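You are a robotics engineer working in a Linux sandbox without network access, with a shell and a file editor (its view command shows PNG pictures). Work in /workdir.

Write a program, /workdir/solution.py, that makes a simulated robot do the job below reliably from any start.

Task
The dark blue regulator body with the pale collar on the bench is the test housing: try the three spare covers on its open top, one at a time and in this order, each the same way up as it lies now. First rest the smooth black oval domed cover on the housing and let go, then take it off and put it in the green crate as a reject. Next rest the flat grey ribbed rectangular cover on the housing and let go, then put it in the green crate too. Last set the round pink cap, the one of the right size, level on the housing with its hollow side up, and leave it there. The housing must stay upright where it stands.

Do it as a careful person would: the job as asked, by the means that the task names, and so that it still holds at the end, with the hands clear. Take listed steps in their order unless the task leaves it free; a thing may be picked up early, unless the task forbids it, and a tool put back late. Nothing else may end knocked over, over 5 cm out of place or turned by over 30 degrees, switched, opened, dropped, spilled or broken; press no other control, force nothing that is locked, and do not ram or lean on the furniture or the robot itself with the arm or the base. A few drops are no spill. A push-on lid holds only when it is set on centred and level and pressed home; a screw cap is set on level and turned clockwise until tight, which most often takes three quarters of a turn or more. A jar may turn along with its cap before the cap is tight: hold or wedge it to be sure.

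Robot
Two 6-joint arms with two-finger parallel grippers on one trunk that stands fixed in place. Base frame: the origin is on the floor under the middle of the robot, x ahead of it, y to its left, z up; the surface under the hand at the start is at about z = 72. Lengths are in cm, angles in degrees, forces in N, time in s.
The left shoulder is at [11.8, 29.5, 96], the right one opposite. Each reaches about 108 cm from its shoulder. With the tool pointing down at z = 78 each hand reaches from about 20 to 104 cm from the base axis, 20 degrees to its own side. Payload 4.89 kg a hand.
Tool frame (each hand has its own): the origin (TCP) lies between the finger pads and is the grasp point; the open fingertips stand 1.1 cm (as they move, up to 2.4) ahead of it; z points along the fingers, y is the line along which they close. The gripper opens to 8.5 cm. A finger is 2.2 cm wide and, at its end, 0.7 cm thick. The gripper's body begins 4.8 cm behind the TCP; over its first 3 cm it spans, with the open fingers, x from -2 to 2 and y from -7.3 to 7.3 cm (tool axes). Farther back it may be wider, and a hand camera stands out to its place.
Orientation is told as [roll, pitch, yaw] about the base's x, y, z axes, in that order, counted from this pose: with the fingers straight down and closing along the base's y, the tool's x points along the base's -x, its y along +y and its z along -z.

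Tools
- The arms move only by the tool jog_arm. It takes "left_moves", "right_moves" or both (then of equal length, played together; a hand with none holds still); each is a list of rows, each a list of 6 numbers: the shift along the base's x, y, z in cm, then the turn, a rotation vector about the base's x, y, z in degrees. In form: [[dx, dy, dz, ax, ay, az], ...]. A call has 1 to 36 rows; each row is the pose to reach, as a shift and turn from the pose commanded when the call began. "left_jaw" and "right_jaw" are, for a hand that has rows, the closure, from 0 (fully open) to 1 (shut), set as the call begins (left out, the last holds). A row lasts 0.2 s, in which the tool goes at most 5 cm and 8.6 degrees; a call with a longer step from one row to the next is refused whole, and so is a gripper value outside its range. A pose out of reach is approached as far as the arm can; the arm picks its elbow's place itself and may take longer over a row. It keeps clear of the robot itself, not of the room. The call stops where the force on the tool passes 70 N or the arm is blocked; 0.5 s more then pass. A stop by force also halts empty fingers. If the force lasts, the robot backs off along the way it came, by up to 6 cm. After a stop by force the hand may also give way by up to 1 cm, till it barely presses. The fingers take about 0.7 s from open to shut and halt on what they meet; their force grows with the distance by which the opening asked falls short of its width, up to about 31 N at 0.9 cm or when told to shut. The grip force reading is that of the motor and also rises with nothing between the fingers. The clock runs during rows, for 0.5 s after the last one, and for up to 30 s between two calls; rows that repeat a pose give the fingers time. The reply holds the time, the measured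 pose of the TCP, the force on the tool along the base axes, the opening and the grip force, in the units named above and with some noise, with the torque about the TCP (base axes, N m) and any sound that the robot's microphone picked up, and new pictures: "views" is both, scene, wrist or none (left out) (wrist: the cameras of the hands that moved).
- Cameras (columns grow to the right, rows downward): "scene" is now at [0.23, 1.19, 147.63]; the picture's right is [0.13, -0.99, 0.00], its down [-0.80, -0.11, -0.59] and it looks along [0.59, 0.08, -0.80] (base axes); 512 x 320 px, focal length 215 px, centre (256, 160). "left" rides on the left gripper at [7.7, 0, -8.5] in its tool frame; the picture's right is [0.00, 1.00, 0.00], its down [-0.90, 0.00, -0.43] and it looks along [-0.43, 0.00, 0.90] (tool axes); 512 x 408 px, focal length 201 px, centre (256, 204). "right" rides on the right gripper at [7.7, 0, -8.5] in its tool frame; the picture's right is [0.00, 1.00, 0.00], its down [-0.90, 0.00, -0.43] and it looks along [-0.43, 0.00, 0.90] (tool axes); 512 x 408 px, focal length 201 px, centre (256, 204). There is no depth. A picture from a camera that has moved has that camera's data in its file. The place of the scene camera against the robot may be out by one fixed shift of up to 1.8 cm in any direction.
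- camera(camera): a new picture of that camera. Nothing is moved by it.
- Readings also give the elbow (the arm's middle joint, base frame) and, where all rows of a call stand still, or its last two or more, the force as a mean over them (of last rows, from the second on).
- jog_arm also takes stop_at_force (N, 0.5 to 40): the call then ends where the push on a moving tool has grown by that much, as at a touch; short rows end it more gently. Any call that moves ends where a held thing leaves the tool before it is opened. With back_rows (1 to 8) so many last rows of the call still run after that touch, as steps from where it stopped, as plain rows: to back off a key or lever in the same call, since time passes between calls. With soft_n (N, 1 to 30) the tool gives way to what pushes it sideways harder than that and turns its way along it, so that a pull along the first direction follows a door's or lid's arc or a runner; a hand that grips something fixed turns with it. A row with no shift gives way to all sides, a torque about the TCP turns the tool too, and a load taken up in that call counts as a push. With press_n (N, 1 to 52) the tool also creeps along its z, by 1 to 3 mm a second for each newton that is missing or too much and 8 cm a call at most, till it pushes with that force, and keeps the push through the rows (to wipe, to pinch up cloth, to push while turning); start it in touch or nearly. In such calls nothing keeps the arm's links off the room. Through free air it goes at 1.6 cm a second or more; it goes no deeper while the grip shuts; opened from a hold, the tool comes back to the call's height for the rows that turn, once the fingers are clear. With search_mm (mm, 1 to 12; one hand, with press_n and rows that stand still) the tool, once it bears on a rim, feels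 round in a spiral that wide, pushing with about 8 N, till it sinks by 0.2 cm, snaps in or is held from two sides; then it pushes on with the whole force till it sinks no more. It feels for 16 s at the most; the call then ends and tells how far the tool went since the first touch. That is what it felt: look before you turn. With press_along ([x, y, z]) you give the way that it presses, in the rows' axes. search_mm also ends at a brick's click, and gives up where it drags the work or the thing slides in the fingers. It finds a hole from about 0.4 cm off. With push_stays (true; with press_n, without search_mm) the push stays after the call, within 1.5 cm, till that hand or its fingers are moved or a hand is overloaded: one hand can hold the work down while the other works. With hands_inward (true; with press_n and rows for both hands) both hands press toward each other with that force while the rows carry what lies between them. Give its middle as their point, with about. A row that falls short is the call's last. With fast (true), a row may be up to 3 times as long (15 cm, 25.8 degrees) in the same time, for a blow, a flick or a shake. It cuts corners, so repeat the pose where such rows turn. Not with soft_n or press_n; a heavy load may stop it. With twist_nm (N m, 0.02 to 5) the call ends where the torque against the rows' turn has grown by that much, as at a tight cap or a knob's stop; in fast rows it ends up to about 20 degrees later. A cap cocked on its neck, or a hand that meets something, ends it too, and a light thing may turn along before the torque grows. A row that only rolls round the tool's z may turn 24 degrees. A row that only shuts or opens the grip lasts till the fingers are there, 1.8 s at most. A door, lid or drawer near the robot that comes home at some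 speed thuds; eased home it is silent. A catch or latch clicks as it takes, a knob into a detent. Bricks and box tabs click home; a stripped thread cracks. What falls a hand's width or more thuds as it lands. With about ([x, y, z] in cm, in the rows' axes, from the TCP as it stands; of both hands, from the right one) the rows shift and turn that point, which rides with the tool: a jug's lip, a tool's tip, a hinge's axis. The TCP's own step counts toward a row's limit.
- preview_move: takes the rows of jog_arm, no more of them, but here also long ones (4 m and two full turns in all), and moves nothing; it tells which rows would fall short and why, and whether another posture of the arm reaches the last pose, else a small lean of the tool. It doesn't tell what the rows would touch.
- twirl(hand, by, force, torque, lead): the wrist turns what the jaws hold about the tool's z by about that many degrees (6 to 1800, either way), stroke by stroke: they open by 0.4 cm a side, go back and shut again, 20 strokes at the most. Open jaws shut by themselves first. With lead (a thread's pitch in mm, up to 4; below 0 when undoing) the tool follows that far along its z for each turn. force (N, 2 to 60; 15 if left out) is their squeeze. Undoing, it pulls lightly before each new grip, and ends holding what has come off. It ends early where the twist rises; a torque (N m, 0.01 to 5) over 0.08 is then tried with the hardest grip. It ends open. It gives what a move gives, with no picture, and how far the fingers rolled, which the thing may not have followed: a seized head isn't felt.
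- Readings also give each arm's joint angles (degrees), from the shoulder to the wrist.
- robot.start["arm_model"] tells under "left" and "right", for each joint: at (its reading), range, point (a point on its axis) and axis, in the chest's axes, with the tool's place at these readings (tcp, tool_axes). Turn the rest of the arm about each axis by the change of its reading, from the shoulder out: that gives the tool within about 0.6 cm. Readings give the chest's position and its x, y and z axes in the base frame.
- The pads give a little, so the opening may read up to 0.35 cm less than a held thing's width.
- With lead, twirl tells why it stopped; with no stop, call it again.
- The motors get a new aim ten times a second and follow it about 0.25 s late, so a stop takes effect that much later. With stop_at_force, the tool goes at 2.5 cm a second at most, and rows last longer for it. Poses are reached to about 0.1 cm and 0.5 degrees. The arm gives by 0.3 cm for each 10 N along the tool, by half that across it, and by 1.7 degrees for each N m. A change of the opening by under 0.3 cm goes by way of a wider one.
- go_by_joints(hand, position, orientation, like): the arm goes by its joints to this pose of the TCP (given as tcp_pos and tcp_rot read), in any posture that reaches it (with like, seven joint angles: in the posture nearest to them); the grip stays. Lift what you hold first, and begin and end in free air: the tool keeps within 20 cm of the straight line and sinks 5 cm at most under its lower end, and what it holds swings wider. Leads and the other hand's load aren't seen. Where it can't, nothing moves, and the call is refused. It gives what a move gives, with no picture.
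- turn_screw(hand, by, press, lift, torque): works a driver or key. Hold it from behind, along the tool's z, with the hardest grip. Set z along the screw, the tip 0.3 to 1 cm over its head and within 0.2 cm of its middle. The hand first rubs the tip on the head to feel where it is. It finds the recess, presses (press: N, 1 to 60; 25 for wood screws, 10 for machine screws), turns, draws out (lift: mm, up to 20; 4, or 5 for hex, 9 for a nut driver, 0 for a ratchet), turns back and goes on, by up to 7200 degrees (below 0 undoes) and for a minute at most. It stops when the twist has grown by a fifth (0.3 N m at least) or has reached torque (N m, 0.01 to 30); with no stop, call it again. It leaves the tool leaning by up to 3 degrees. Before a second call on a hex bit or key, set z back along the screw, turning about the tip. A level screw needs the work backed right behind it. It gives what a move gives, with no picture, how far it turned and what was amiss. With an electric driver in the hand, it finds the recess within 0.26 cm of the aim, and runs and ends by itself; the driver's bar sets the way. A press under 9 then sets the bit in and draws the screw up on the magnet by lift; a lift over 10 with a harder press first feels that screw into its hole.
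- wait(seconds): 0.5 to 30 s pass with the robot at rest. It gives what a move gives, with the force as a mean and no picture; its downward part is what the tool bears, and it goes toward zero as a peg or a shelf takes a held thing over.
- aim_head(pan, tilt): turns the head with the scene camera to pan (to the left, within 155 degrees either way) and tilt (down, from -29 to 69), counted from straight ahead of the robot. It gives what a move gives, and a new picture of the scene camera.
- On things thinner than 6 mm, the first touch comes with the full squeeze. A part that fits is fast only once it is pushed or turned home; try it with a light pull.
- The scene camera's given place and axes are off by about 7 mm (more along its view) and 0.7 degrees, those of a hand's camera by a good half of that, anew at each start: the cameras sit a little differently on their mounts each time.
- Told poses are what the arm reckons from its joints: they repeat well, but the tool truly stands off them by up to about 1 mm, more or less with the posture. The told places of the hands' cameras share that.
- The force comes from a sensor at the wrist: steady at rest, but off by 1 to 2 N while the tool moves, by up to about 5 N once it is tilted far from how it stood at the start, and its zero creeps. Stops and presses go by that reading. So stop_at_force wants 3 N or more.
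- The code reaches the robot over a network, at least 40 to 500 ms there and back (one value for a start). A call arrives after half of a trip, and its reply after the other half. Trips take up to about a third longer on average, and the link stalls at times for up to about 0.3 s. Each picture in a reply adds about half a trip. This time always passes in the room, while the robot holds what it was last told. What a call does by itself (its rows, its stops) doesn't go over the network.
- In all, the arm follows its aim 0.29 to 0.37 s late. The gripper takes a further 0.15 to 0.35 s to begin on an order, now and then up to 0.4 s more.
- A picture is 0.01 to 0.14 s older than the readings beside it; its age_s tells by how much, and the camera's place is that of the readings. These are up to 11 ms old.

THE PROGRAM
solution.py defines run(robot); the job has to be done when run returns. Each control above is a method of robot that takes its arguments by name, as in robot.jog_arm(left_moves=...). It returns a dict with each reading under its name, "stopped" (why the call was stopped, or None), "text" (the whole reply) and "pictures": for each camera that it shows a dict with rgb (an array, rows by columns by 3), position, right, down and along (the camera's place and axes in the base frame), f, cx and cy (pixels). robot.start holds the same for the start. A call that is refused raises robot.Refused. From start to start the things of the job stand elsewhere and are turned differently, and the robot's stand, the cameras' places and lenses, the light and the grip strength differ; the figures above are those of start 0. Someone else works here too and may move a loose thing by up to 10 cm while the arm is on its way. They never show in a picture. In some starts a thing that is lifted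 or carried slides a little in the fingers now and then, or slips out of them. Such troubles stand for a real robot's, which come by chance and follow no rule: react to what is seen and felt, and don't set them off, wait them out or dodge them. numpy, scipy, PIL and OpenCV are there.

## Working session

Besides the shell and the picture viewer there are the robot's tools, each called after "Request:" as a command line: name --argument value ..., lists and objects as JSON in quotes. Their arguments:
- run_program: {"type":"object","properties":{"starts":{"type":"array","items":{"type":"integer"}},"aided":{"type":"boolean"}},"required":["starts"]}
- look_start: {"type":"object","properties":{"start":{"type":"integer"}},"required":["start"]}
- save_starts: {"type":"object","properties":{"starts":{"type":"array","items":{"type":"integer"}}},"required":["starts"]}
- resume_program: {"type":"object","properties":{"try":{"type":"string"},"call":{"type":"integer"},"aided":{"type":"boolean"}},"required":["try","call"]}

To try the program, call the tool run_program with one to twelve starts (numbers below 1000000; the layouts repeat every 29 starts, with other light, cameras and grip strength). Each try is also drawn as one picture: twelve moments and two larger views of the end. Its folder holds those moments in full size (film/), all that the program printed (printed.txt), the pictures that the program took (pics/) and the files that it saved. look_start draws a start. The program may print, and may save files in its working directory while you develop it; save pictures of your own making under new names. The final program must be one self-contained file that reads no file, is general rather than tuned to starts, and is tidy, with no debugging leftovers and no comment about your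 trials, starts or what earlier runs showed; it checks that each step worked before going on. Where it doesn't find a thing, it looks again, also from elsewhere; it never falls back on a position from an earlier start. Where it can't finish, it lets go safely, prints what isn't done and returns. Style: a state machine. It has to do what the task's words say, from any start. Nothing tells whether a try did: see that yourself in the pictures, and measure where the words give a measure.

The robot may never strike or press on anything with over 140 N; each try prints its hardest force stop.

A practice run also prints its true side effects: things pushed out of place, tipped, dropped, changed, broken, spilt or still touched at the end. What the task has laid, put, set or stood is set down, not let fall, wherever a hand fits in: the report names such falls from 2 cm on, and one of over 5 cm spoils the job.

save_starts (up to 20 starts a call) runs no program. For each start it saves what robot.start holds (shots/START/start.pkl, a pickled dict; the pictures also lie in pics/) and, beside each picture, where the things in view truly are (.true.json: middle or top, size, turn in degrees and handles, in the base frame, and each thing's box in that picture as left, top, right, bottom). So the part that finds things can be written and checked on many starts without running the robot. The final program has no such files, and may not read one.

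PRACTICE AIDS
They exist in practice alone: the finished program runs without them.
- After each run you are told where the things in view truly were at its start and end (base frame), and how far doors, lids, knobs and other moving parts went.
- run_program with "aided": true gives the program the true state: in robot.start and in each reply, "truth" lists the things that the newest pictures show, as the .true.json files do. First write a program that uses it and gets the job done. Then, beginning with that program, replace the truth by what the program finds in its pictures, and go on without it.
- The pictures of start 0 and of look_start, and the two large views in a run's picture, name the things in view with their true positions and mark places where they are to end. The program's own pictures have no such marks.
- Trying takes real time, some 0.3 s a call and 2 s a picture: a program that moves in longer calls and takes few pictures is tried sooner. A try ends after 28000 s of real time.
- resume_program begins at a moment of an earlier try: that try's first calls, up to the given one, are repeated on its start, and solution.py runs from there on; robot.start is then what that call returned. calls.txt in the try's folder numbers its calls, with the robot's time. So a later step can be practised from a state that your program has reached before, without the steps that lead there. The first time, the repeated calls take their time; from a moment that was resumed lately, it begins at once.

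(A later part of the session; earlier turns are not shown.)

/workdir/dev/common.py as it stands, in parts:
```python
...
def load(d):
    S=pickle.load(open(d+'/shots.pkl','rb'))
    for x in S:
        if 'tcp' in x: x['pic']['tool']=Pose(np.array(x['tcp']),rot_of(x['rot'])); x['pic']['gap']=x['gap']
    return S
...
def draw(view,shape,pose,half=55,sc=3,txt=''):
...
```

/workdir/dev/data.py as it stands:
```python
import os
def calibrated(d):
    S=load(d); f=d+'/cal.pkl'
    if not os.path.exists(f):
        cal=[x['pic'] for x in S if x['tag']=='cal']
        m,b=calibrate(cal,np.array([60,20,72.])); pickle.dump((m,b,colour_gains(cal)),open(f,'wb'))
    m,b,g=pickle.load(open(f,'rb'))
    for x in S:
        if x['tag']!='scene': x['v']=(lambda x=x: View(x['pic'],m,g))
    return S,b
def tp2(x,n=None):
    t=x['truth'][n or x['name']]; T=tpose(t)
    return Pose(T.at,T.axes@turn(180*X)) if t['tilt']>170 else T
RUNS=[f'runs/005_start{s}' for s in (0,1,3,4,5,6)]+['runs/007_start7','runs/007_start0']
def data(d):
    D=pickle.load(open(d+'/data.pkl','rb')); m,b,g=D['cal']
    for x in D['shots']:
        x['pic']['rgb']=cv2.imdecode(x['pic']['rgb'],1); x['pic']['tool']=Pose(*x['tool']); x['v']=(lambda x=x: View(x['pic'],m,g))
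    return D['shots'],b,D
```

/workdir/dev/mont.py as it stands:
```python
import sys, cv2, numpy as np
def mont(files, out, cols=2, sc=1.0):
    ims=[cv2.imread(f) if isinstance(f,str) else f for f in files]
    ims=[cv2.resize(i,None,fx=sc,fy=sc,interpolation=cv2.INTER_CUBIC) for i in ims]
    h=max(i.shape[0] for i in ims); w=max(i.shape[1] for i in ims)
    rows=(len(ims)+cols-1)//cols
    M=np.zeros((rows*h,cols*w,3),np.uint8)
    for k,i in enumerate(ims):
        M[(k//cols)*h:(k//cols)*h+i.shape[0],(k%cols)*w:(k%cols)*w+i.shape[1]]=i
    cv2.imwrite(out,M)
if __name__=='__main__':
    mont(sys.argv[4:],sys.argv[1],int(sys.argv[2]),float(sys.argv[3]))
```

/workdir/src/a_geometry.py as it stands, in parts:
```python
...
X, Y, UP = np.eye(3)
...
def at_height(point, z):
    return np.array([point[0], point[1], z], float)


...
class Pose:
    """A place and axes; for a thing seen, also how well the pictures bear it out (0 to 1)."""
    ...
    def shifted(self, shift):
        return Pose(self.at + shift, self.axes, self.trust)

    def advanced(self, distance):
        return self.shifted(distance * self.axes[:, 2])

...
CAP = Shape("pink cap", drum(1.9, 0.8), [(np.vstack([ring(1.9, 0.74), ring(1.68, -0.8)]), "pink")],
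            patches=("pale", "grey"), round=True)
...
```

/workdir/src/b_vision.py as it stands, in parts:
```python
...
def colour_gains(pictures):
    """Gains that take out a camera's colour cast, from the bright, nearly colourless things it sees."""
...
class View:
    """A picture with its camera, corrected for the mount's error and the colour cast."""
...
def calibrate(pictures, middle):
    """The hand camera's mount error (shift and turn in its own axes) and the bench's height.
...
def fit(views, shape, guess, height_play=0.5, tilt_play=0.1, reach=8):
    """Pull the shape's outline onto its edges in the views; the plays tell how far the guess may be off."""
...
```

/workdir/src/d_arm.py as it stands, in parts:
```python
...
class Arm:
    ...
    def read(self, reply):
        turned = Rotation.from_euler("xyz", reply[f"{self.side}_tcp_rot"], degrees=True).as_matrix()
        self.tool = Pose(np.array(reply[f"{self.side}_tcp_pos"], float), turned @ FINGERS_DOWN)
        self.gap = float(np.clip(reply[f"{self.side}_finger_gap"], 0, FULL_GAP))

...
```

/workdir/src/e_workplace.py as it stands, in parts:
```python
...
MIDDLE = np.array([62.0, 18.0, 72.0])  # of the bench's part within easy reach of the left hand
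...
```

Request:
run_program --starts '[110,111,112,113,114,115,116,117,118,119,120,121]'

```text
start 110: the program ran to its end; ended at 357 s after 215 calls; force stops 0; side effects: none; picture: runs/021_start110/film.png
truly, at the start (base frame, cm): domed plastic cover middle [40.6, 6.6, 73.4], turned -170.0 degrees; regulator body middle [81.4, 17.2, 74.6], turned -100.0 degrees; crate plastic top [35.5, -24.1, 73.2], turned -90.0 degrees; ribbed plastic cover middle [57.9, 12.9, 72.6], turned -4.0 degrees; bottle cap middle [43.0, 35.8, 72.8], turned -77.0 degrees; green crate middle [35.5, -24.1, 80.5], turned -90.0 degrees; threaded plastic ring middle [78.3, 41.4, 74.2], turned -149.0 degrees; black sandal middle [75.4, 57.6, 75.6], turned 68.0 degrees; brass nipple middle [74.0, 36.9, 72.9], turned 6.0 degrees; plastic nipple middle [77.4, 44.6, 73.4], turned 145.0 degrees
truly, at the end (base frame, cm): domed plastic cover middle [38.6, -18.0, 74.6], turned -104.0 degrees; regulator body middle [81.4, 17.2, 74.6], turned -100.0 degrees; crate plastic top [35.5, -24.1, 73.2], turned -90.0 degrees; ribbed plastic cover middle [38.5, -30.1, 73.4], turned -90.0 degrees; bottle cap middle [81.5, 17.5, 77.7], turned -76.0 degrees; plastic ring middle [67.4, 12.8, 72.8], turned -96.0 degrees; threaded plastic ring middle [74.0, 22.0, 74.1], turned -1.0 degrees; trodden yellow sack middle [63.9, 27.7, 72.2], turned -90.0 degrees; plastic collar middle [81.4, 17.2, 76.2], turned -100.0 degrees; plastic cap middle [72.0, 27.6, 73.2], turned 146.0 degrees; threaded plastic ring middle [74.6, 29.2, 74.3], turned 2.0 degrees; club hammer middle [61.7, 2.0, 73.9], turned -93.0 degrees; valve spindle middle [82.7, 25.2, 73.2], turned -89.0 degrees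; small pawl middle [76.5, 9.3, 72.2], turned 57.0 degrees; threaded plastic ring middle [78.8, 27.3, 73.0], turned -92.0 degrees; hex nut middle [79.6, 13.6, 72.3], turned -62.0 degrees
truly, parts that move: orange regulator knob turns from 0 (shut) to 90 (open) degrees: 0 at the start, 0 to 0 on the way, 0 at the end; red regulator knob turns from 0 (shut) to 90 (open) degrees: -0 at the start, -0 to -0 on the way, -0 at the end; pliers handle turns from 0 (shut) to 28 (open) degrees: 0 at the start, 0 to 0 on the way, 0 at the end
Setback in REJECT: it slipped out of the fingers
Done: both rejects were tried and are in the crate, and the pink cap is on the housing.

start 111: the program ran to its end; ended at 330 s after 186 calls; force stops 0; side effects: none; picture: runs/021_start111/film.png
truly, at the start (base frame, cm): domed plastic cover middle [43.6, 19.2, 73.4], turned 147.0 degrees; regulator body middle [81.4, 22.2, 74.6], turned -100.0 degrees; crate plastic top [35.5, -19.1, 73.2], turned -90.0 degrees; ribbed plastic cover middle [56.5, 19.7, 72.6], turned -172.0 degrees; bottle cap middle [43.0, 37.6, 72.8], turned 34.0 degrees; green crate middle [35.5, -19.1, 80.5], turned -90.0 degrees; yellow sack end middle [66.7, -4.9, 72.2], turned -90.0 degrees
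truly, at the end (base frame, cm): domed plastic cover middle [38.7, -12.9, 74.6], turned 104.0 degrees; regulator body middle [81.4, 22.2, 74.6], turned -100.0 degrees; crate plastic top [35.5, -19.1, 73.2], turned -90.0 degrees; ribbed plastic cover middle [38.4, -25.1, 73.4], turned -89.0 degrees; bottle cap middle [81.5, 22.2, 77.7], turned 34.0 degrees; plastic ring middle [67.4, 17.8, 72.8], turned -96.0 degrees; club hammer middle [61.7, 7.0, 73.9], turned -93.0 degrees; threaded plastic ring middle [74.0, 27.0, 74.1], turned -1.0 degrees; plastic collar middle [81.4, 22.2, 76.2], turned -100.0 degrees; trodden yellow sack middle [63.9, 32.7, 72.2], turned -90.0 degrees; small pawl middle [76.5, 14.2, 72.2], turned 57.0 degrees; plastic cap middle [72.0, 32.5, 73.2], turned 146.0 degrees; zinc shard middle [76.0, 7.7, 73.0], turned -87.0 degrees; threaded plastic ring middle [74.6, 34.2, 74.3], turned 2.0 degrees; hex nut middle [79.6, 18.5, 72.3], turned -62.0 degrees; valve spindle middle [82.7, 30.2, 73.2], turned -89.0 degrees
truly, parts that move: orange regulator knob turns from 0 (shut) to 90 (open) degrees: 0 at the start, 0 to 0 on the way, 0 at the end; red regulator knob turns from 0 (shut) to 90 (open) degrees: -0 at the start, -0 to -0 on the way, -0 at the end; pliers handle turns from 0 (shut) to 28 (open) degrees: 0 at the start, 0 to 0 on the way, 0 at the end
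Done: both rejects were tried and are in the crate, and the pink cap is on the housing.

start 112: the program ran to its end; ended at 480 s after 308 calls; force stops 0; side effects: none; picture: runs/021_start112/film.png
truly, at the start (base frame, cm): domed plastic cover middle [41.3, 3.4, 73.4], turned 10.0 degrees; regulator body middle [81.4, 17.2, 74.6], turned -100.0 degrees; crate plastic top [35.5, -24.1, 73.2], turned -90.0 degrees; ribbed plastic cover middle [58.4, 13.9, 72.6], turned 68.0 degrees; bottle cap middle [42.0, 26.6, 72.8], turned -178.0 degrees
truly, at the end (base frame, cm): domed plastic cover middle [38.6, -18.1, 74.6], turned 77.0 degrees; regulator body middle [81.4, 17.2, 74.6], turned -100.0 degrees; crate plastic top [35.5, -24.1, 73.2], turned -90.0 degrees; ribbed plastic cover middle [38.4, -29.9, 73.4], turned 90.0 degrees; bottle cap middle [81.3, 17.2, 77.7], turned -179.0 degrees; plastic ring middle [67.3, 12.7, 72.9], turned -96.0 degrees; threaded plastic ring middle [74.0, 22.0, 74.1], turned -1.0 degrees; trodden yellow sack middle [63.9, 27.7, 72.2], turned -90.0 degrees; plastic collar middle [81.4, 17.2, 76.2], turned -100.0 degrees; plastic cap middle [72.0, 27.5, 73.2], turned 146.0 degrees; threaded plastic ring middle [74.6, 29.2, 74.3], turned 3.0 degrees; club hammer middle [61.7, 2.0, 73.9], turned -93.0 degrees; valve spindle middle [82.7, 25.2, 73.2], turned -89.0 degrees; small pawl middle [76.5, 9.2, 72.2], turned 57.0 degrees; threaded plastic ring middle [78.8, 27.3, 73.0], turned -92.0 degrees; hex nut middle [79.6, 13.5, 72.3], turned -62.0 degrees
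truly, parts that move: orange regulator knob turns from 0 (shut) to 90 (open) degrees: 0 at the start, 0 to 0 on the way, 0 at the end; red regulator knob turns from 0 (shut) to 90 (open) degrees: -0 at the start, -0 to -0 on the way, -0 at the end; pliers handle turns from 0 (shut) to 28 (open) degrees: 0 at the start, 0 to 0 on the way, 0 at the end
Setback in TRY_ON: it slipped out of the fingers
Setback in PICK: it slipped out of the fingers
Setback in REJECT: it slipped out of the fingers
Setback in REJECT: it slipped out of the fingers
Done: both rejects were tried and are in the crate, and the pink cap is on the housing.

start 113: the program ran to its end; ended at 298 s after 186 calls; force stops 0; side effects: none; picture: runs/021_start113/film.png
truly, at the start (base frame, cm): domed plastic cover middle [47.6, 18.6, 73.4], turned -16.0 degrees; regulator body middle [86.4, 17.2, 74.6], turned -100.0 degrees; crate plastic top [40.5, -24.1, 73.2], turned -90.0 degrees; ribbed plastic cover middle [64.5, 14.2, 72.6], turned -73.0 degrees; bottle cap middle [45.7, 37.8, 72.8], turned 88.0 degrees
truly, at the end (base frame, cm): domed plastic cover middle [43.5, -18.4, 74.6], turned -15.0 degrees; regulator body middle [86.4, 17.2, 74.6], turned -100.0 degrees; crate plastic top [40.5, -24.1, 73.2], turned -90.0 degrees; ribbed plastic cover middle [43.5, -30.0, 73.4], turned -90.0 degrees; bottle cap middle [86.4, 17.2, 77.7], turned 88.0 degrees; trodden yellow sack middle [68.9, 27.7, 72.2], turned -90.0 degrees; plastic ring middle [72.4, 12.8, 72.8], turned -96.0 degrees; threaded plastic ring middle [79.0, 22.0, 74.1], turned -1.0 degrees; plastic cap middle [77.0, 27.5, 73.2], turned 146.0 degrees; threaded plastic ring middle [79.6,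 29.2, 74.3], turned 3.0 degrees; club hammer middle [66.7, 2.0, 73.9], turned -93.0 degrees; plastic collar middle [86.4, 17.2, 76.2], turned -100.0 degrees; valve spindle middle [87.7, 25.2, 73.2], turned -89.0 degrees; small pawl middle [81.5, 9.2, 72.2], turned 57.0 degrees; threaded plastic ring middle [83.8, 27.3, 73.0], turned -92.0 degrees; hex nut middle [84.6, 13.5, 72.3], turned -62.0 degrees
truly, parts that move: orange regulator knob turns from 0 (shut) to 90 (open) degrees: 0 at the start, 0 to 0 on the way, 0 at the end; red regulator knob turns from 0 (shut) to 90 (open) degrees: -0 at the start, -0 to -0 on the way, -0 at the end; pliers handle turns from 0 (shut) to 28 (open) degrees: 0 at the start, 0 to 0 on the way, 0 at the end
Done: both rejects were tried and are in the crate, and the pink cap is on the housing.

start 114: the program ran to its end; ended at 301 s after 202 calls; force stops 0; side effects: none; picture: runs/021_start114/film.png
truly, at the start (base frame, cm): domed plastic cover middle [39.8, 8.7, 73.4], turned 108.0 degrees; regulator body middle [81.4, 22.2, 74.6], turned -100.0 degrees; crate plastic top [35.5, -19.1, 73.2], turned -90.0 degrees; ribbed plastic cover middle [57.7, 20.7, 72.6], turned 39.0 degrees; bottle cap middle [46.6, 43.3, 72.8], turned -51.0 degrees; trodden yellow sack middle [63.9, 32.7, 72.2], turned -90.0 degrees; plastic cap middle [72.0, 32.5, 73.2], turned 146.0 degrees; threaded plastic ring middle [74.6, 34.2, 74.3], turned 3.0 degrees; threaded plastic ring middle [74.0, 27.0, 74.1], turned -1.0 degrees; brass nipple middle [74.0, 41.9, 72.9], turned 6.0 degrees; rubber diaphragm middle [76.9, 38.7, 73.6], turned -81.0 degrees; plastic ring middle [67.4, 17.8, 72.8], turned -96.0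 degrees; plastic collar middle [79.2, 36.2, 74.0], turned -96.0 degrees
truly, at the end (base frame, cm): domed plastic cover middle [38.5, -13.1, 74.6], turned -154.0 degrees; regulator body middle [81.4, 22.2, 74.6], turned -99.0 degrees; crate plastic top [35.5, -19.1, 73.2], turned -90.0 degrees; ribbed plastic cover middle [38.5, -25.0, 73.4], turned 89.0 degrees; bottle cap middle [81.4, 22.2, 77.7], turned 13.0 degrees; plastic ring middle [67.4, 17.8, 72.8], turned -96.0 degrees; club hammer middle [61.7, 7.0, 73.9], turned -93.0 degrees; threaded plastic ring middle [74.0, 27.0, 74.1], turned -1.0 degrees; plastic collar middle [81.4, 22.2, 76.2], turned -99.0 degrees; trodden yellow sack middle [63.9, 32.7, 72.2], turned -90.0 degrees; small pawl middle [76.5, 14.2, 72.2], turned 57.0 degrees; plastic cap middle [72.0, 32.5, 73.2], turned 146.0 degrees; zinc shard middle [76.0, 7.7, 73.0], turned -87.0 degrees; threaded plastic ring middle [74.6, 34.2, 74.3], turned 3.0 degrees; hex nut middle [79.6, 18.5, 72.3], turned -62.0 degrees; valve spindle middle [82.7, 30.2, 73.2], turned -89.0 degrees
truly, parts that move: orange regulator knob turns from 0 (shut) to 90 (open) degrees: 0 at the start, 0 to 0 on the way, 0 at the end; red regulator knob turns from 0 (shut) to 90 (open) degrees: -0 at the start, -0 to -0 on the way, -0 at the end; pliers handle turns from 0 (shut) to 28 (open) degrees: 0 at the start, 0 to 0 on the way, 0 at the end
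Setback in PICK: the pink cap was no longer where it had been seen
Done: both rejects were tried and are in the crate, and the pink cap is on the housing.

start 115: the program ran to its end; ended at 307 s after 186 calls; force stops 0; side effects: none; picture: runs/021_start115/film.png
truly, at the start (base frame, cm): domed plastic cover middle [44.1, 19.5, 73.4], turned 84.0 degrees; regulator body middle [81.4, 17.2, 74.6], turned -100.0 degrees; crate plastic top [35.5, -24.1, 73.2], turned -90.0 degrees; ribbed plastic cover middle [56.5, 14.8, 72.6], turned -87.0 degrees; bottle cap middle [47.6, 32.5, 72.8], turned -137.0 degrees; threaded plastic ring middle [78.4, 41.4, 74.2], turned -149.0 degrees; brass nipple middle [74.0, 36.9, 72.9], turned 6.0 degrees; threaded plastic ring middle [74.6, 29.2, 74.3], turned 3.0 degrees; plastic nipple middle [77.4, 44.6, 73.4], turned 145.0 degrees; rubber diaphragm middle [76.8, 33.7, 73.6], turned -81.0 degrees; broken plastic collar middle [80.8, 39.9, 74.1], turned 86.0 degrees; broken plastic collar middle [79.9, 37.4, 73.0], turned 13.0 degrees; plastic collar middle [78.5, 37.6, 72.7], turned -90.0 degrees; plastic cap middle [72.0, 27.5, 73.2], turned 146.0 degrees; plastic collar middle [79.2, 31.2, 74.0], turned -96.0 degrees; black sandal middle [75.4, 57.6, 75.6], turned 68.0 degrees
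truly, at the end (base frame, cm): domed plastic cover middle [38.5, -18.1, 74.6], turned 90.0 degrees; regulator body middle [81.4, 17.2, 74.6], turned -100.0 degrees; crate plastic top [35.5, -24.1, 73.2], turned -90.0 degrees; ribbed plastic cover middle [38.5, -30.0, 73.4], turned -90.0 degrees; bottle cap middle [81.5, 17.2, 77.7], turned -107.0 degrees; plastic ring middle [67.4, 12.8, 72.8], turned -96.0 degrees; threaded plastic ring middle [74.0, 22.0, 74.1], turned -1.0 degrees; trodden yellow sack middle [63.9, 27.7, 72.2], turned -90.0 degrees; plastic collar middle [81.4, 17.2, 76.2], turned -100.0 degrees; plastic cap middle [72.0, 27.5, 73.2], turned 146.0 degrees; threaded plastic ring middle [74.6, 29.2, 74.3], turned 3.0 degrees; club hammer middle [61.7, 2.0, 73.9], turned -93.0 degrees; valve spindle middle [82.7, 25.2, 73.2], turned -89.0 degrees; small pawl middle [76.5, 9.2, 72.2], turned 57.0 degrees; threaded plastic ring middle [78.8, 27.3, 73.0], turned -92.0 degrees; hex nut middle [79.6, 13.5, 72.3], turned -62.0 degrees
truly, parts that move: red regulator knob turns from 0 (shut) to 90 (open) degrees: -0 at the start, -0 to -0 on the way, -0 at the end; pliers handle turns from 0 (shut) to 28 (open) degrees: 0 at the start, 0 to 0 on the way, 0 at the end
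Done: both rejects were tried and are in the crate, and the pink cap is on the housing.

start 116: the program ran to its end; ended at 333 s after 220 calls; force stops 0; side effects: none; picture: runs/021_start116/film.png
truly, at the start (base frame, cm): domed plastic cover middle [45.0, 19.1, 73.4], turned -154.0 degrees; regulator body middle [86.4, 22.2, 74.6], turned -100.0 degrees; crate plastic top [40.5, -19.1, 73.2], turned -90.0 degrees; ribbed plastic cover middle [61.8, 18.3, 72.6], turned -60.0 degrees; bottle cap middle [45.2, 33.7, 72.8], turned 138.0 degrees; green crate middle [40.5, -19.1, 80.5], turned -90.0 degrees
truly, at the end (base frame, cm): domed plastic cover middle [43.4, -13.2, 74.6], turned -155.0 degrees; regulator body middle [86.4, 22.2, 74.6], turned -99.0 degrees; crate plastic top [40.5, -19.1, 73.2], turned -90.0 degrees; ribbed plastic cover middle [43.0, -25.2, 73.4], turned -180.0 degrees; bottle cap middle [86.5, 22.2, 77.7], turned 137.0 degrees; plastic ring middle [72.4, 17.8, 72.8], turned -96.0 degrees; trodden yellow sack middle [68.9, 32.7, 72.2], turned -90.0 degrees; club hammer middle [66.7, 7.0, 73.9], turned -93.0 degrees; threaded plastic ring middle [79.0, 27.1, 74.1], turned -1.0 degrees; plastic collar middle [86.4, 22.2, 76.2], turned -99.0 degrees; plastic cap middle [77.0, 32.6, 73.2], turned 147.0 degrees; small pawl middle [81.5, 14.3, 72.2], turned 57.0 degrees; zinc shard middle [81.0, 7.7, 73.0], turned -87.0 degrees; threaded plastic ring middle [79.6, 34.2, 74.3], turned 2.0 degrees; hex nut middle [84.6, 18.6, 72.3], turned -62.0 degrees; valve spindle middle [87.7, 30.2, 73.2], turned -89.0 degrees
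truly, parts that move: orange regulator knob turns from 0 (shut) to 90 (open) degrees: 0 at the start, 0 to 0 on the way, 0 at the end; red regulator knob turns from 0 (shut) to 90 (open) degrees: -0 at the start, -0 to -0 on the way, -0 at the end; pliers handle turns from 0 (shut) to 28 (open) degrees: 0 at the start, 0 to 0 on the way, 0 at the end
Setback in REJECT: it slipped out of the fingers
Done: both rejects were tried and are in the crate, and the pink cap is on the housing.

start 117: the program ran to its end; ended at 347 s after 185 calls; force stops 0; side effects: none; picture: runs/021_start117/film.png
truly, at the start (base frame, cm): domed plastic cover middle [40.7, 14.6, 73.4], turned 143.0 degrees; regulator body middle [81.4, 17.2, 74.6], turned -100.0 degrees; crate plastic top [35.5, -24.1, 73.2], turned -90.0 degrees; ribbed plastic cover middle [58.8, 15.7, 72.6], turned -12.0 degrees; bottle cap middle [42.3, 37.0, 72.8], turned -6.0 degrees; green crate middle [35.5, -24.1, 80.5], turned -90.0 degrees; broken plastic housing middle [64.9, -22.0, 73.4], turned 156.0 degrees; yellow sack end middle [66.7, -9.9, 72.2], turned -90.0 degrees; plastic chip middle [70.2, -18.7, 72.9], turned -87.0 degrees; cold chisel middle [73.8, -11.6, 73.1], turned -99.0 degrees; open cream sack middle [45.7, 72.5, 81.6], turned -90.0 degrees; club hammer middle [61.7, 2.0, 73.9], turned -93.0 degrees; grey sack end middle [70.3, -29.1, 72.2], turned -90.0 degrees
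truly, at the end (base frame, cm): domed plastic cover middle [38.5, -18.0, 74.6], turned 165.0 degrees; regulator body middle [81.4, 17.2, 74.6], turned -99.0 degrees; crate plastic top [35.5, -24.1, 73.2], turned -90.0 degrees; ribbed plastic cover middle [38.5, -30.0, 73.4], turned -91.0 degrees; bottle cap middle [81.5, 17.1, 77.7], turned -36.0 degrees; plastic ring middle [67.4, 12.8, 72.8], turned -96.0 degrees; threaded plastic ring middle [74.0, 22.0, 74.1], turned -1.0 degrees; trodden yellow sack middle [63.9, 27.7, 72.2], turned -90.0 degrees; plastic collar middle [81.4, 17.2, 76.2], turned -99.0 degrees; plastic cap middle [72.0, 27.6, 73.2], turned 146.0 degrees; threaded plastic ring middle [74.6, 29.2, 74.3], turned 3.0 degrees; club hammer middle [61.7, 2.0, 73.9], turned -93.0 degrees; valve spindle middle [82.7, 25.2, 73.2], turned -89.0 degrees; small pawl middle [76.5, 9.3, 72.2], turned 57.0 degrees; threaded plastic ring middle [78.8, 27.3, 73.0], turned -92.0 degrees; hex nut middle [79.6, 13.6, 72.3], turned -62.0 degrees
truly, parts that move: red regulator knob turns from 0 (shut) to 90 (open) degrees: -0 at the start, -0 to -0 on the way, -0 at the end; pliers handle turns from 0 (shut) to 28 (open) degrees: 0 at the start, 0 to 0 on the way, 0 at the end
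Done: both rejects were tried and are in the crate, and the pink cap is on the housing.

start 118: the program ran to its end; ended at 348 s after 185 calls; force stops 0; side effects: none; picture: runs/021_start118/film.png
truly, at the start (base frame, cm): domed plastic cover middle [46.1, 11.7, 73.4], turned -21.0 degrees; regulator body middle [86.4, 17.2, 74.6], turned -100.0 degrees; crate plastic top [40.5, -24.1, 73.2], turned -90.0 degrees; ribbed plastic cover middle [62.5, 15.6, 72.6], turned -32.0 degrees; bottle cap middle [47.0, 22.3, 72.8], turned -143.0 degrees; green crate middle [40.5, -24.1, 80.5], turned -90.0 degrees
truly, at the end (base frame, cm): domed plastic cover middle [43.4, -18.4, 74.6], turned -28.0 degrees; regulator body middle [86.4, 17.2, 74.6], turned -100.0 degrees; crate plastic top [40.5, -24.1, 73.2], turned -90.0 degrees; ribbed plastic cover middle [43.4, -30.0, 73.4], turned -91.0 degrees; bottle cap middle [86.4, 17.2, 77.7], turned -143.0 degrees; trodden yellow sack middle [68.9, 27.7, 72.2], turned -90.0 degrees; plastic ring middle [72.4, 12.8, 72.8], turned -96.0 degrees; threaded plastic ring middle [79.0, 22.0, 74.1], turned -1.0 degrees; plastic cap middle [77.0, 27.6, 73.2], turned 146.0 degrees; threaded plastic ring middle [79.6, 29.2, 74.3], turned 3.0 degrees; plastic collar middle [86.4, 17.2, 76.2], turned -100.0 degrees; club hammer middle [66.7, 2.0, 73.9], turned -93.0 degrees; valve spindle middle [87.7, 25.2, 73.2], turned -89.0 degrees; small pawl middle [81.5, 9.3, 72.2], turned 57.0 degrees; threaded plastic ring middle [83.8, 27.3, 73.0], turned -92.0 degrees; hex nut middle [84.6, 13.6, 72.3], turned -62.0 degrees
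truly, parts that move: orange regulator knob turns from 0 (shut) to 90 (open) degrees: 0 at the start, 0 to 0 on the way, 0 at the end; red regulator knob turns from 0 (shut) to 90 (open) degrees: -0 at the start, -0 to -0 on the way, -0 at the end; pliers handle turns from 0 (shut) to 28 (open) degrees: 0 at the start, 0 to 0 on the way, 0 at the end
Done: both rejects were tried and are in the crate, and the pink cap is on the housing.

start 119: the program ran to its end; ended at 293 s after 186 calls; force stops 0; side effects: none; picture: runs/021_start119/film.png
truly, at the start (base frame, cm): domed plastic cover middle [39.5, 6.4, 73.4], turned 19.0 degrees; regulator body middle [81.4, 17.2, 74.6], turned -100.0 degrees; crate plastic top [35.5, -24.1, 73.2], turned -90.0 degrees; ribbed plastic cover middle [53.8, 15.3, 72.6], turned 93.0 degrees; bottle cap middle [41.3, 34.1, 72.8], turned -14.0 degrees; green crate middle [35.5, -24.1, 80.5], turned -90.0 degrees
truly, at the end (base frame, cm): domed plastic cover middle [38.3, -17.7, 74.6], turned 91.0 degrees; regulator body middle [81.4, 17.2, 74.6], turned -99.0 degrees; crate plastic top [35.5, -24.1, 73.2], turned -90.0 degrees; ribbed plastic cover middle [38.5, -30.0, 73.4], turned 89.0 degrees; bottle cap middle [81.4, 17.2, 77.7], turned 47.0 degrees; plastic ring middle [67.4, 12.8, 72.8], turned -96.0 degrees; threaded plastic ring middle [74.0, 22.0, 74.1], turned -1.0 degrees; trodden yellow sack middle [63.9, 27.7, 72.2], turned -90.0 degrees; plastic collar middle [81.4, 17.2, 76.2], turned -99.0 degrees; plastic cap middle [72.0, 27.6, 73.2], turned 146.0 degrees; threaded plastic ring middle [74.6, 29.2, 74.3], turned 3.0 degrees; club hammer middle [61.7, 2.0, 73.9], turned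 -93.0 degrees; valve spindle middle [82.7, 25.2, 73.2], turned -89.0 degrees; small pawl middle [76.5, 9.3, 72.2], turned 57.0 degrees; threaded plastic ring middle [78.8, 27.3, 73.0], turned -92.0 degrees; hex nut middle [79.6, 13.6, 72.3], turned -62.0 degrees
truly, parts that move: orange regulator knob turns from 0 (shut) to 90 (open) degrees: 0 at the start, 0 to 0 on the way, 0 at the end; red regulator knob turns from 0 (shut) to 90 (open) degrees: -0 at the start, -0 to -0 on the way, -0 at the end; pliers handle turns from 0 (shut) to 28 (open) degrees: 0 at the start, 0 to 0 on the way, 0 at the end
Done: both rejects were tried and are in the crate, and the pink cap is on the housing.

start 120: the program ran to its end; ended at 413 s after 219 calls; force stops 0; side effects: none; picture: runs/021_start120/film.png
truly, at the start (base frame, cm): domed plastic cover middle [44.7, 11.4, 73.4], turned -98.0 degrees; regulator body middle [81.4, 12.2, 74.6], turned -100.0 degrees; crate plastic top [35.5, -29.1, 73.2], turned -90.0 degrees; ribbed plastic cover middle [59.6, 7.6, 72.6], turned -77.0 degrees; bottle cap middle [44.1, 34.8, 72.8], turned 34.0 degrees; threaded plastic ring middle [74.6, 24.2, 74.3], turned 3.0 degrees; brass nipple middle [74.0, 31.9, 72.9], turned 6.0 degrees; threaded plastic ring middle [78.3, 36.4, 74.2], turned -149.0 degrees; rubber diaphragm middle [76.8, 28.7, 73.6], turned -81.0 degrees; plastic cap middle [72.0, 22.6, 73.2], turned 146.0 degrees; broken plastic collar middle [80.8, 35.0, 74.1], turned 86.0 degrees; plastic collar middle [79.2, 26.3, 74.0], turned -96.0 degrees; trodden yellow sack middle [63.9, 22.7, 72.2], turned -90.0 degrees; plastic nipple middle [77.4, 39.6, 73.4], turned 145.0 degrees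; broken plastic collar middle [79.9, 32.4, 73.0], turned 13.0 degrees; plastic collar middle [78.5, 32.6, 72.7], turned -90.0 degrees
truly, at the end (base frame, cm): domed plastic cover middle [38.5, -23.2, 74.6], turned -121.0 degrees; regulator body middle [81.4, 12.2, 74.6], turned -99.0 degrees; crate plastic top [35.5, -29.1, 73.2], turned -90.0 degrees; ribbed plastic cover middle [38.4, -35.1, 73.4], turned -90.0 degrees; bottle cap middle [81.5, 12.1, 77.7], turned 20.0 degrees; trodden yellow sack middle [63.9, 22.7, 72.2], turned -90.0 degrees; threaded plastic ring middle [74.0, 17.0, 74.1], turned -1.0 degrees; threaded plastic ring middle [74.6, 24.2, 74.3], turned 3.0 degrees; plastic cap middle [72.0, 22.6, 73.2], turned 146.0 degrees; plastic ring middle [67.4, 7.8, 72.8], turned -96.0 degrees; plastic collar middle [81.4, 12.2, 76.2], turned -99.0 degrees; valve spindle middle [82.7, 20.2, 73.2], turned -89.0 degrees; rubber diaphragm middle [76.8, 28.7, 73.6], turned -81.0 degrees; plastic collar middle [79.2, 26.3, 74.0], turned -96.0 degrees; threaded plastic ring middle [78.8, 22.3, 73.0], turned -92.0 degrees; brass nipple middle [74.0, 31.9, 72.9], turned 6.0 degrees
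truly, parts that move: orange regulator knob turns from 0 (shut) to 90 (open) degrees: 0 at the start, 0 to 0 on the way, 0 at the end; red regulator knob turns from 0 (shut) to 90 (open) degrees: -0 at the start, -0 to -0 on the way, -0 at the end; pliers handle turns from 0 (shut) to 28 (open) degrees: 0 at the start, 0 to 0 on the way, 0 at the end
Setback in REJECT: it slipped out of the fingers
Done: both rejects were tried and are in the crate, and the pink cap is on the housing.

start 121: the program ran to its end; ended at 290 s after 186 calls; force stops 0; side effects: none; picture: runs/021_start121/film.png
truly, at the start (base frame, cm): domed plastic cover middle [42.9, 17.2, 73.4], turned -21.0 degrees; regulator body middle [81.4, 17.2, 74.6], turned -100.0 degrees; crate plastic top [34.7, -27.6, 73.2], turned -90.0 degrees; ribbed plastic cover middle [55.1, 15.3, 72.6], turned -136.0 degrees; bottle cap middle [47.5, 32.4, 72.8], turned -71.0 degrees; open cream sack middle [45.7, 72.5, 81.6], turned -90.0 degrees; black sandal middle [75.4, 57.6, 75.6], turned 68.0 degrees; threaded plastic ring middle [78.3, 41.4, 74.2], turned -149.0 degrees; brass nipple middle [74.0, 36.9, 72.9], turned 6.0 degrees; plastic nipple middle [77.4, 44.6, 73.4], turned 145.0 degrees; green crate middle [34.7, -27.6, 80.5], turned -90.0 degrees
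truly, at the end (base frame, cm): domed plastic cover middle [37.4, -21.4, 74.6], turned -16.0 degrees; regulator body middle [81.4, 17.2, 74.6], turned -99.0 degrees; crate plastic top [34.7, -27.6, 73.2], turned -90.0 degrees; ribbed plastic cover middle [37.5, -33.6, 73.4], turned -90.0 degrees; bottle cap middle [81.5, 17.2, 77.7], turned -102.0 degrees; plastic ring middle [67.4, 12.8, 72.8], turned -96.0 degrees; threaded plastic ring middle [74.0, 22.0, 74.1], turned -1.0 degrees; trodden yellow sack middle [63.9, 27.7, 72.2], turned -90.0 degrees; plastic collar middle [81.4, 17.2, 76.2], turned -99.0 degrees; plastic cap middle [72.0, 27.6, 73.2], turned 146.0 degrees; threaded plastic ring middle [74.6, 29.2, 74.3], turned 3.0 degrees; club hammer middle [61.7, 2.0, 73.9], turned -93.0 degrees; valve spindle middle [82.7, 25.2, 73.2], turned -89.0 degrees; small pawl middle [76.5, 9.3, 72.2], turned 57.0 degrees; threaded plastic ring middle [78.8, 27.3, 73.0], turned -92.0 degrees; hex nut middle [79.6, 13.6, 72.3], turned -62.0 degrees
truly, parts that move: orange regulator knob turns from 0 (shut) to 90 (open) degrees: 0 at the start, 0 to 0 on the way, 0 at the end; red regulator knob turns from 0 (shut) to 90 (open) degrees: -0 at the start, -0 to -0 on the way, -0 at the end; pliers handle turns from 0 (shut) to 28 (open) degrees: 0 at the start, 0 to 0 on the way, 0 at the end
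Done: both rejects were tried and are in the crate, and the pink cap is on the housing.
```

```bash
cd /workdir && ls runs/021_start112/pics | head -8; ls runs/021_start112/pics | wc -l; cat runs/021_start112/pics/$(ls runs/021_start112/pics | grep json | tail -1); echo; sed -n 60,82p runs/021_start111/calls.txt | cut -c1-140
```

```text
000_left.json
000_left.png
000_right.json
000_right.png
000_scene.json
000_scene.png
001_scene.json
001_scene.png
160
{"position": [78.62, 17.28, 92.8], "right": [-0.0006, 1.0, 0.0076], "down": [0.9009, -0.0027, 0.434], "along": [0.434, 0.0071, -0.9009], "f": 200.9, "cx": 256.0, "cy": 204.0, "age_s": 0.032}
60 106.0 s jog_arm
61 111.7 s jog_arm
62 113.3 s jog_arm
63 115.5 s jog_arm
64 117.5 s jog_arm
65 119.2 s jog_arm
66 123.2 s jog_arm
67 123.5 s camera
68 125.3 s jog_arm
69 129.0 s jog_arm
70 130.6 s jog_arm
71 132.2 s jog_arm
72 134.5 s jog_arm
73 134.8 s camera
74 135.4 s preview_move
75 135.7 s preview_move
76 137.5 s jog_arm
77 138.0 s camera
78 139.1 s preview_move
79 139.4 s preview_move
80 139.8 s preview_move
81 141.6 s jog_arm
82 141.9 s camera
```

```bash
cd /workdir && cat > dev/check.py <<'E'
import sys,glob,json,cv2,numpy as np
sys.path.insert(0,'dev'); from mont import mont
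ims=[]
for r in sys.argv[1:]:
    calls=[l.split() for l in open(r+'/calls.txt') if l.strip() and l.split()[0].isdigit()]
    cams=[i for i,c in enumerate(calls) if c[3]=='camera']; pics=sorted(glob.glob(r+'/pics/*_left.json'))[1:]
    assert len(cams)==len(pics),(r,len(cams),len(pics))
    J=[json.load(open(p)) for p in pics]
    def tcp(j): 
        d,a=np.array(j['down']),np.array(j['along']); z=-0.43*d+0.9*a; x=-0.9*d-0.43*a; return np.array(j['position'])-7.7*x+8.5*z
    H=tcp(J[-2]); H[2]=77.5; n=0
    for k in range(1,len(J)):
        a,b=tcp(J[k-1]),tcp(J[k])
        if np.hypot(*(a-H)[:2])<2 and np.hypot(*(b-H)[:2])<4.5 and b[2]>a[2]+2 and cams[k]-cams[k-1]>=5 and all(c[3]=='jog_arm' for c in calls[cams[k-1]+1:cams[k]]):
            j=J[k]; d=H-j['position']; u=np.array([d@j['right'],d@j['down']])/(d@j['along'])*j['f']+(j['cx'],j['cy'])
            im=cv2.resize(cv2.getRectSubPix(cv2.imread(pics[k][:-4]+'png'),(150,150),(float(u[0]),float(u[1]+20))),(180,180),interpolation=cv2.INTER_CUBIC)
            cv2.putText(im,f"{r.split('start')[1]} t={float(calls[cams[k]][1]):.0f}",(2,14),0,0.5,(0,0,0),3); cv2.putText(im,f"{r.split('start')[1]} t={float(calls[cams[k]][1]):.0f}",(2,14),0,0.5,(255,255,0),1); ims.append(im); n+=1
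    print(r,n)
mont(ims,'dev/a.png',6,1)
E
python3 dev/check.py runs/021_*
```

```text
runs/021_start110 3
runs/021_start111 3
runs/021_start112 3
runs/021_start113 3
runs/021_start114 3
runs/021_start115 3
runs/021_start116 3
runs/021_start117 3
runs/021_start118 3
runs/021_start119 3
runs/021_start120 3
runs/021_start121 3
```

View /workdir/dev/a.png

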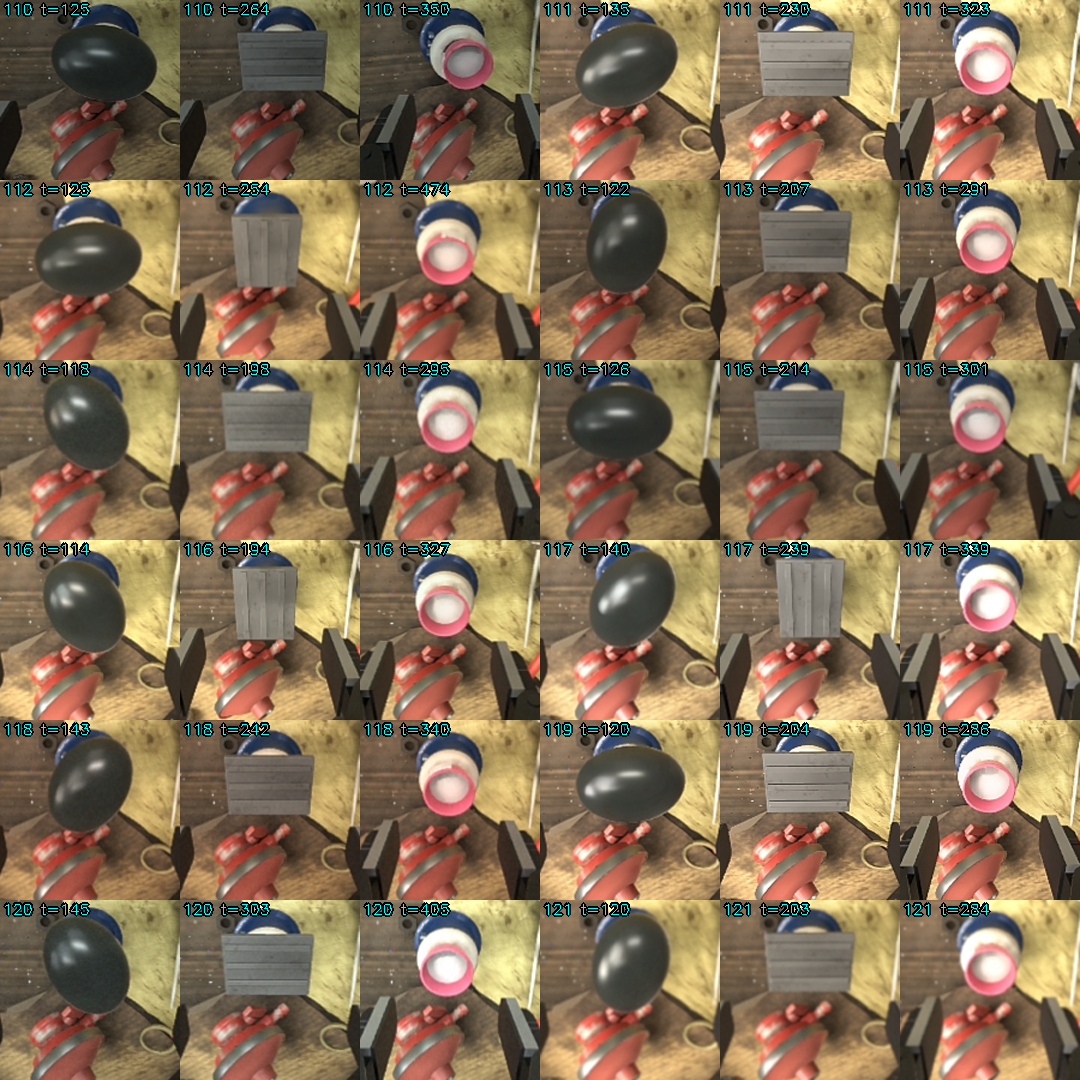

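View /workdir/runs/021_start112/film.png

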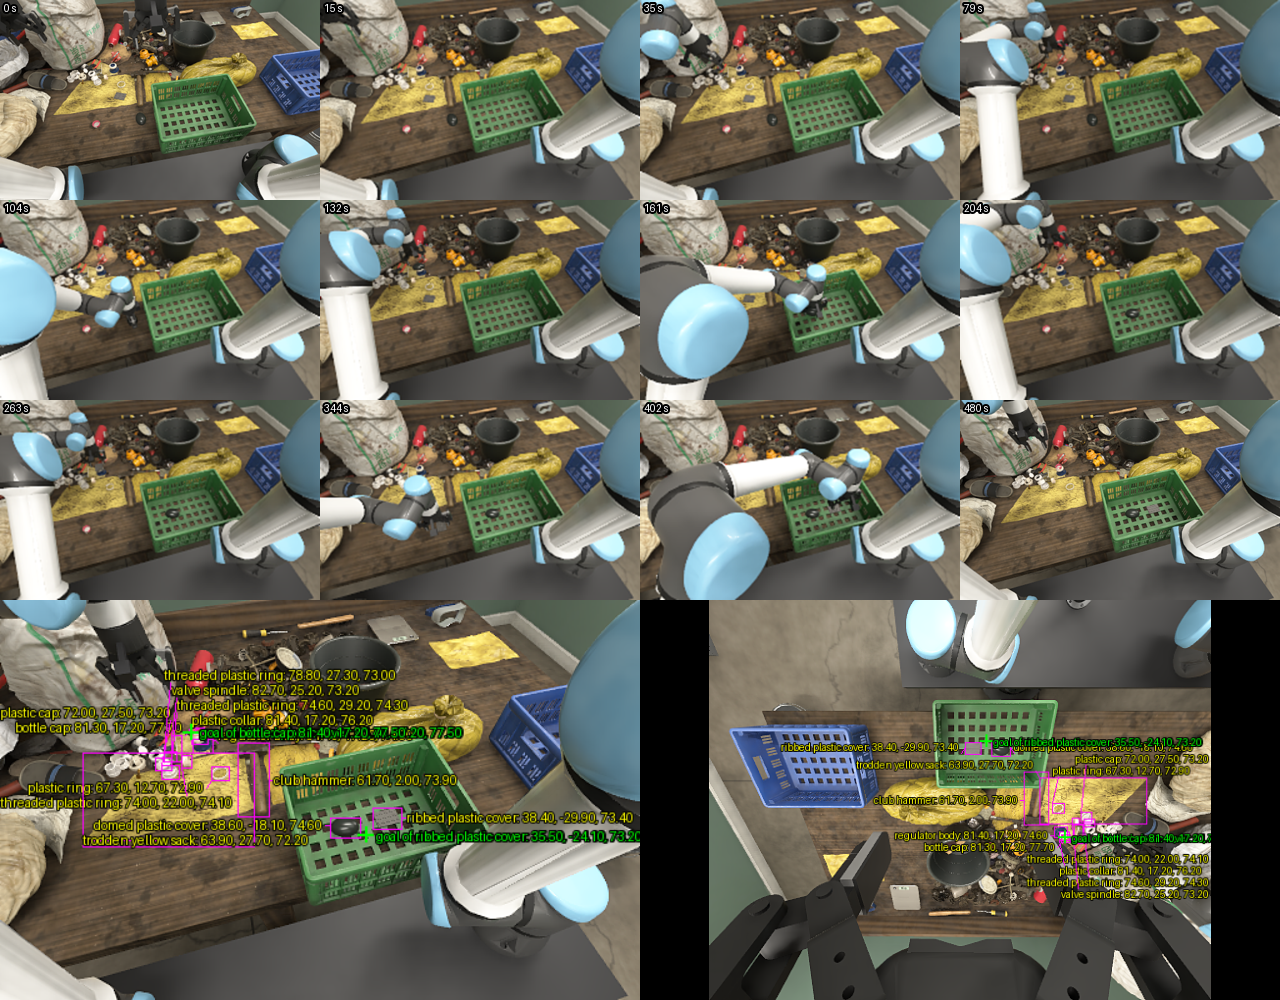

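```bash
cd /workdir && cat > dev/t36.py <<'E'
exec(open('dev/common.py').read())
import json
def pics(r):
    out=[]
    for f in sorted(glob.glob(r+'/pics/*_left.json'))[1:]:
        j=json.load(open(f)); j['rgb']=cv2.imread(f[:-4]+'png')[:,:,::-1].copy()
        d,a=np.array(j['down']),np.array(j['along']); s,c=0.434,0.9009; z=-s*d+c*a; x=-c*d-s*a
        j['tool']=Pose(np.array(j['position'])-7.7*x+8.5*z,np.column_stack([x,np.cross(z,x),z])); j['gap']=8.5; out.append(j)
    return out
if __name__=='__main__':
  ims=[]
  for r in sys.argv[1:]:
    P=pics(r); m,b=calibrate(P[4:12],MIDDLE); g=colour_gains(P[4:12]); p=P[-3]; p['gap']=3.7
    v=View(p,m,g); H=Pose(p['tool'].advanced(1.55).at,np.eye(3))
    still=fit([v],CAP,H,0.03,reach=6); slid=fit([v],CAP,H.shifted(-0.5*UP),tilt_play=10,reach=6); old=fit([v],CAP,H,0.3,10,reach=6)
    print(r,'tool z after',P[-2]['tool'].axes[:,2],*[f'\n   {q.at-H.at} n{q.axes[:,2]} {q.trust:.2f}' for q in (still,slid,old)])
    ims+=[draw(v,CAP,q,half=55,sc=3) for q in (still,slid)]+[draw(View(P[-1],m,g),CAP,fit([View(P[-1],m,g)],CAP,Pose(at_height(H.at,77.7),np.eye(3))),55,3)]
  mont(ims,'dev/a.png',3,1)
E
python3 dev/t36.py runs/021_start110 runs/021_start111
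```

```text
runs/021_start110 tool z after [-0.03  0.22 -0.98] 
   [ 0.15 -0.14  0.  ] n[-0.  0.  1.] 0.60 
   [-0.01 -0.1   0.27] n[-0.02  0.22  0.98] 0.94 
   [-0.01 -0.1   0.27] n[-0.02  0.22  0.98] 0.94
runs/021_start111 tool z after [-0.01  0.   -1.  ] 
   [ 0.04 -0.03  0.01] n[-0. -0.  1.] 0.92 
   [ 0.02 -0.03  0.04] n[-0.01  0.    1.  ] 0.89 
   [-0.   -0.02  0.06] n[-0.  0.  1.] 0.91
```

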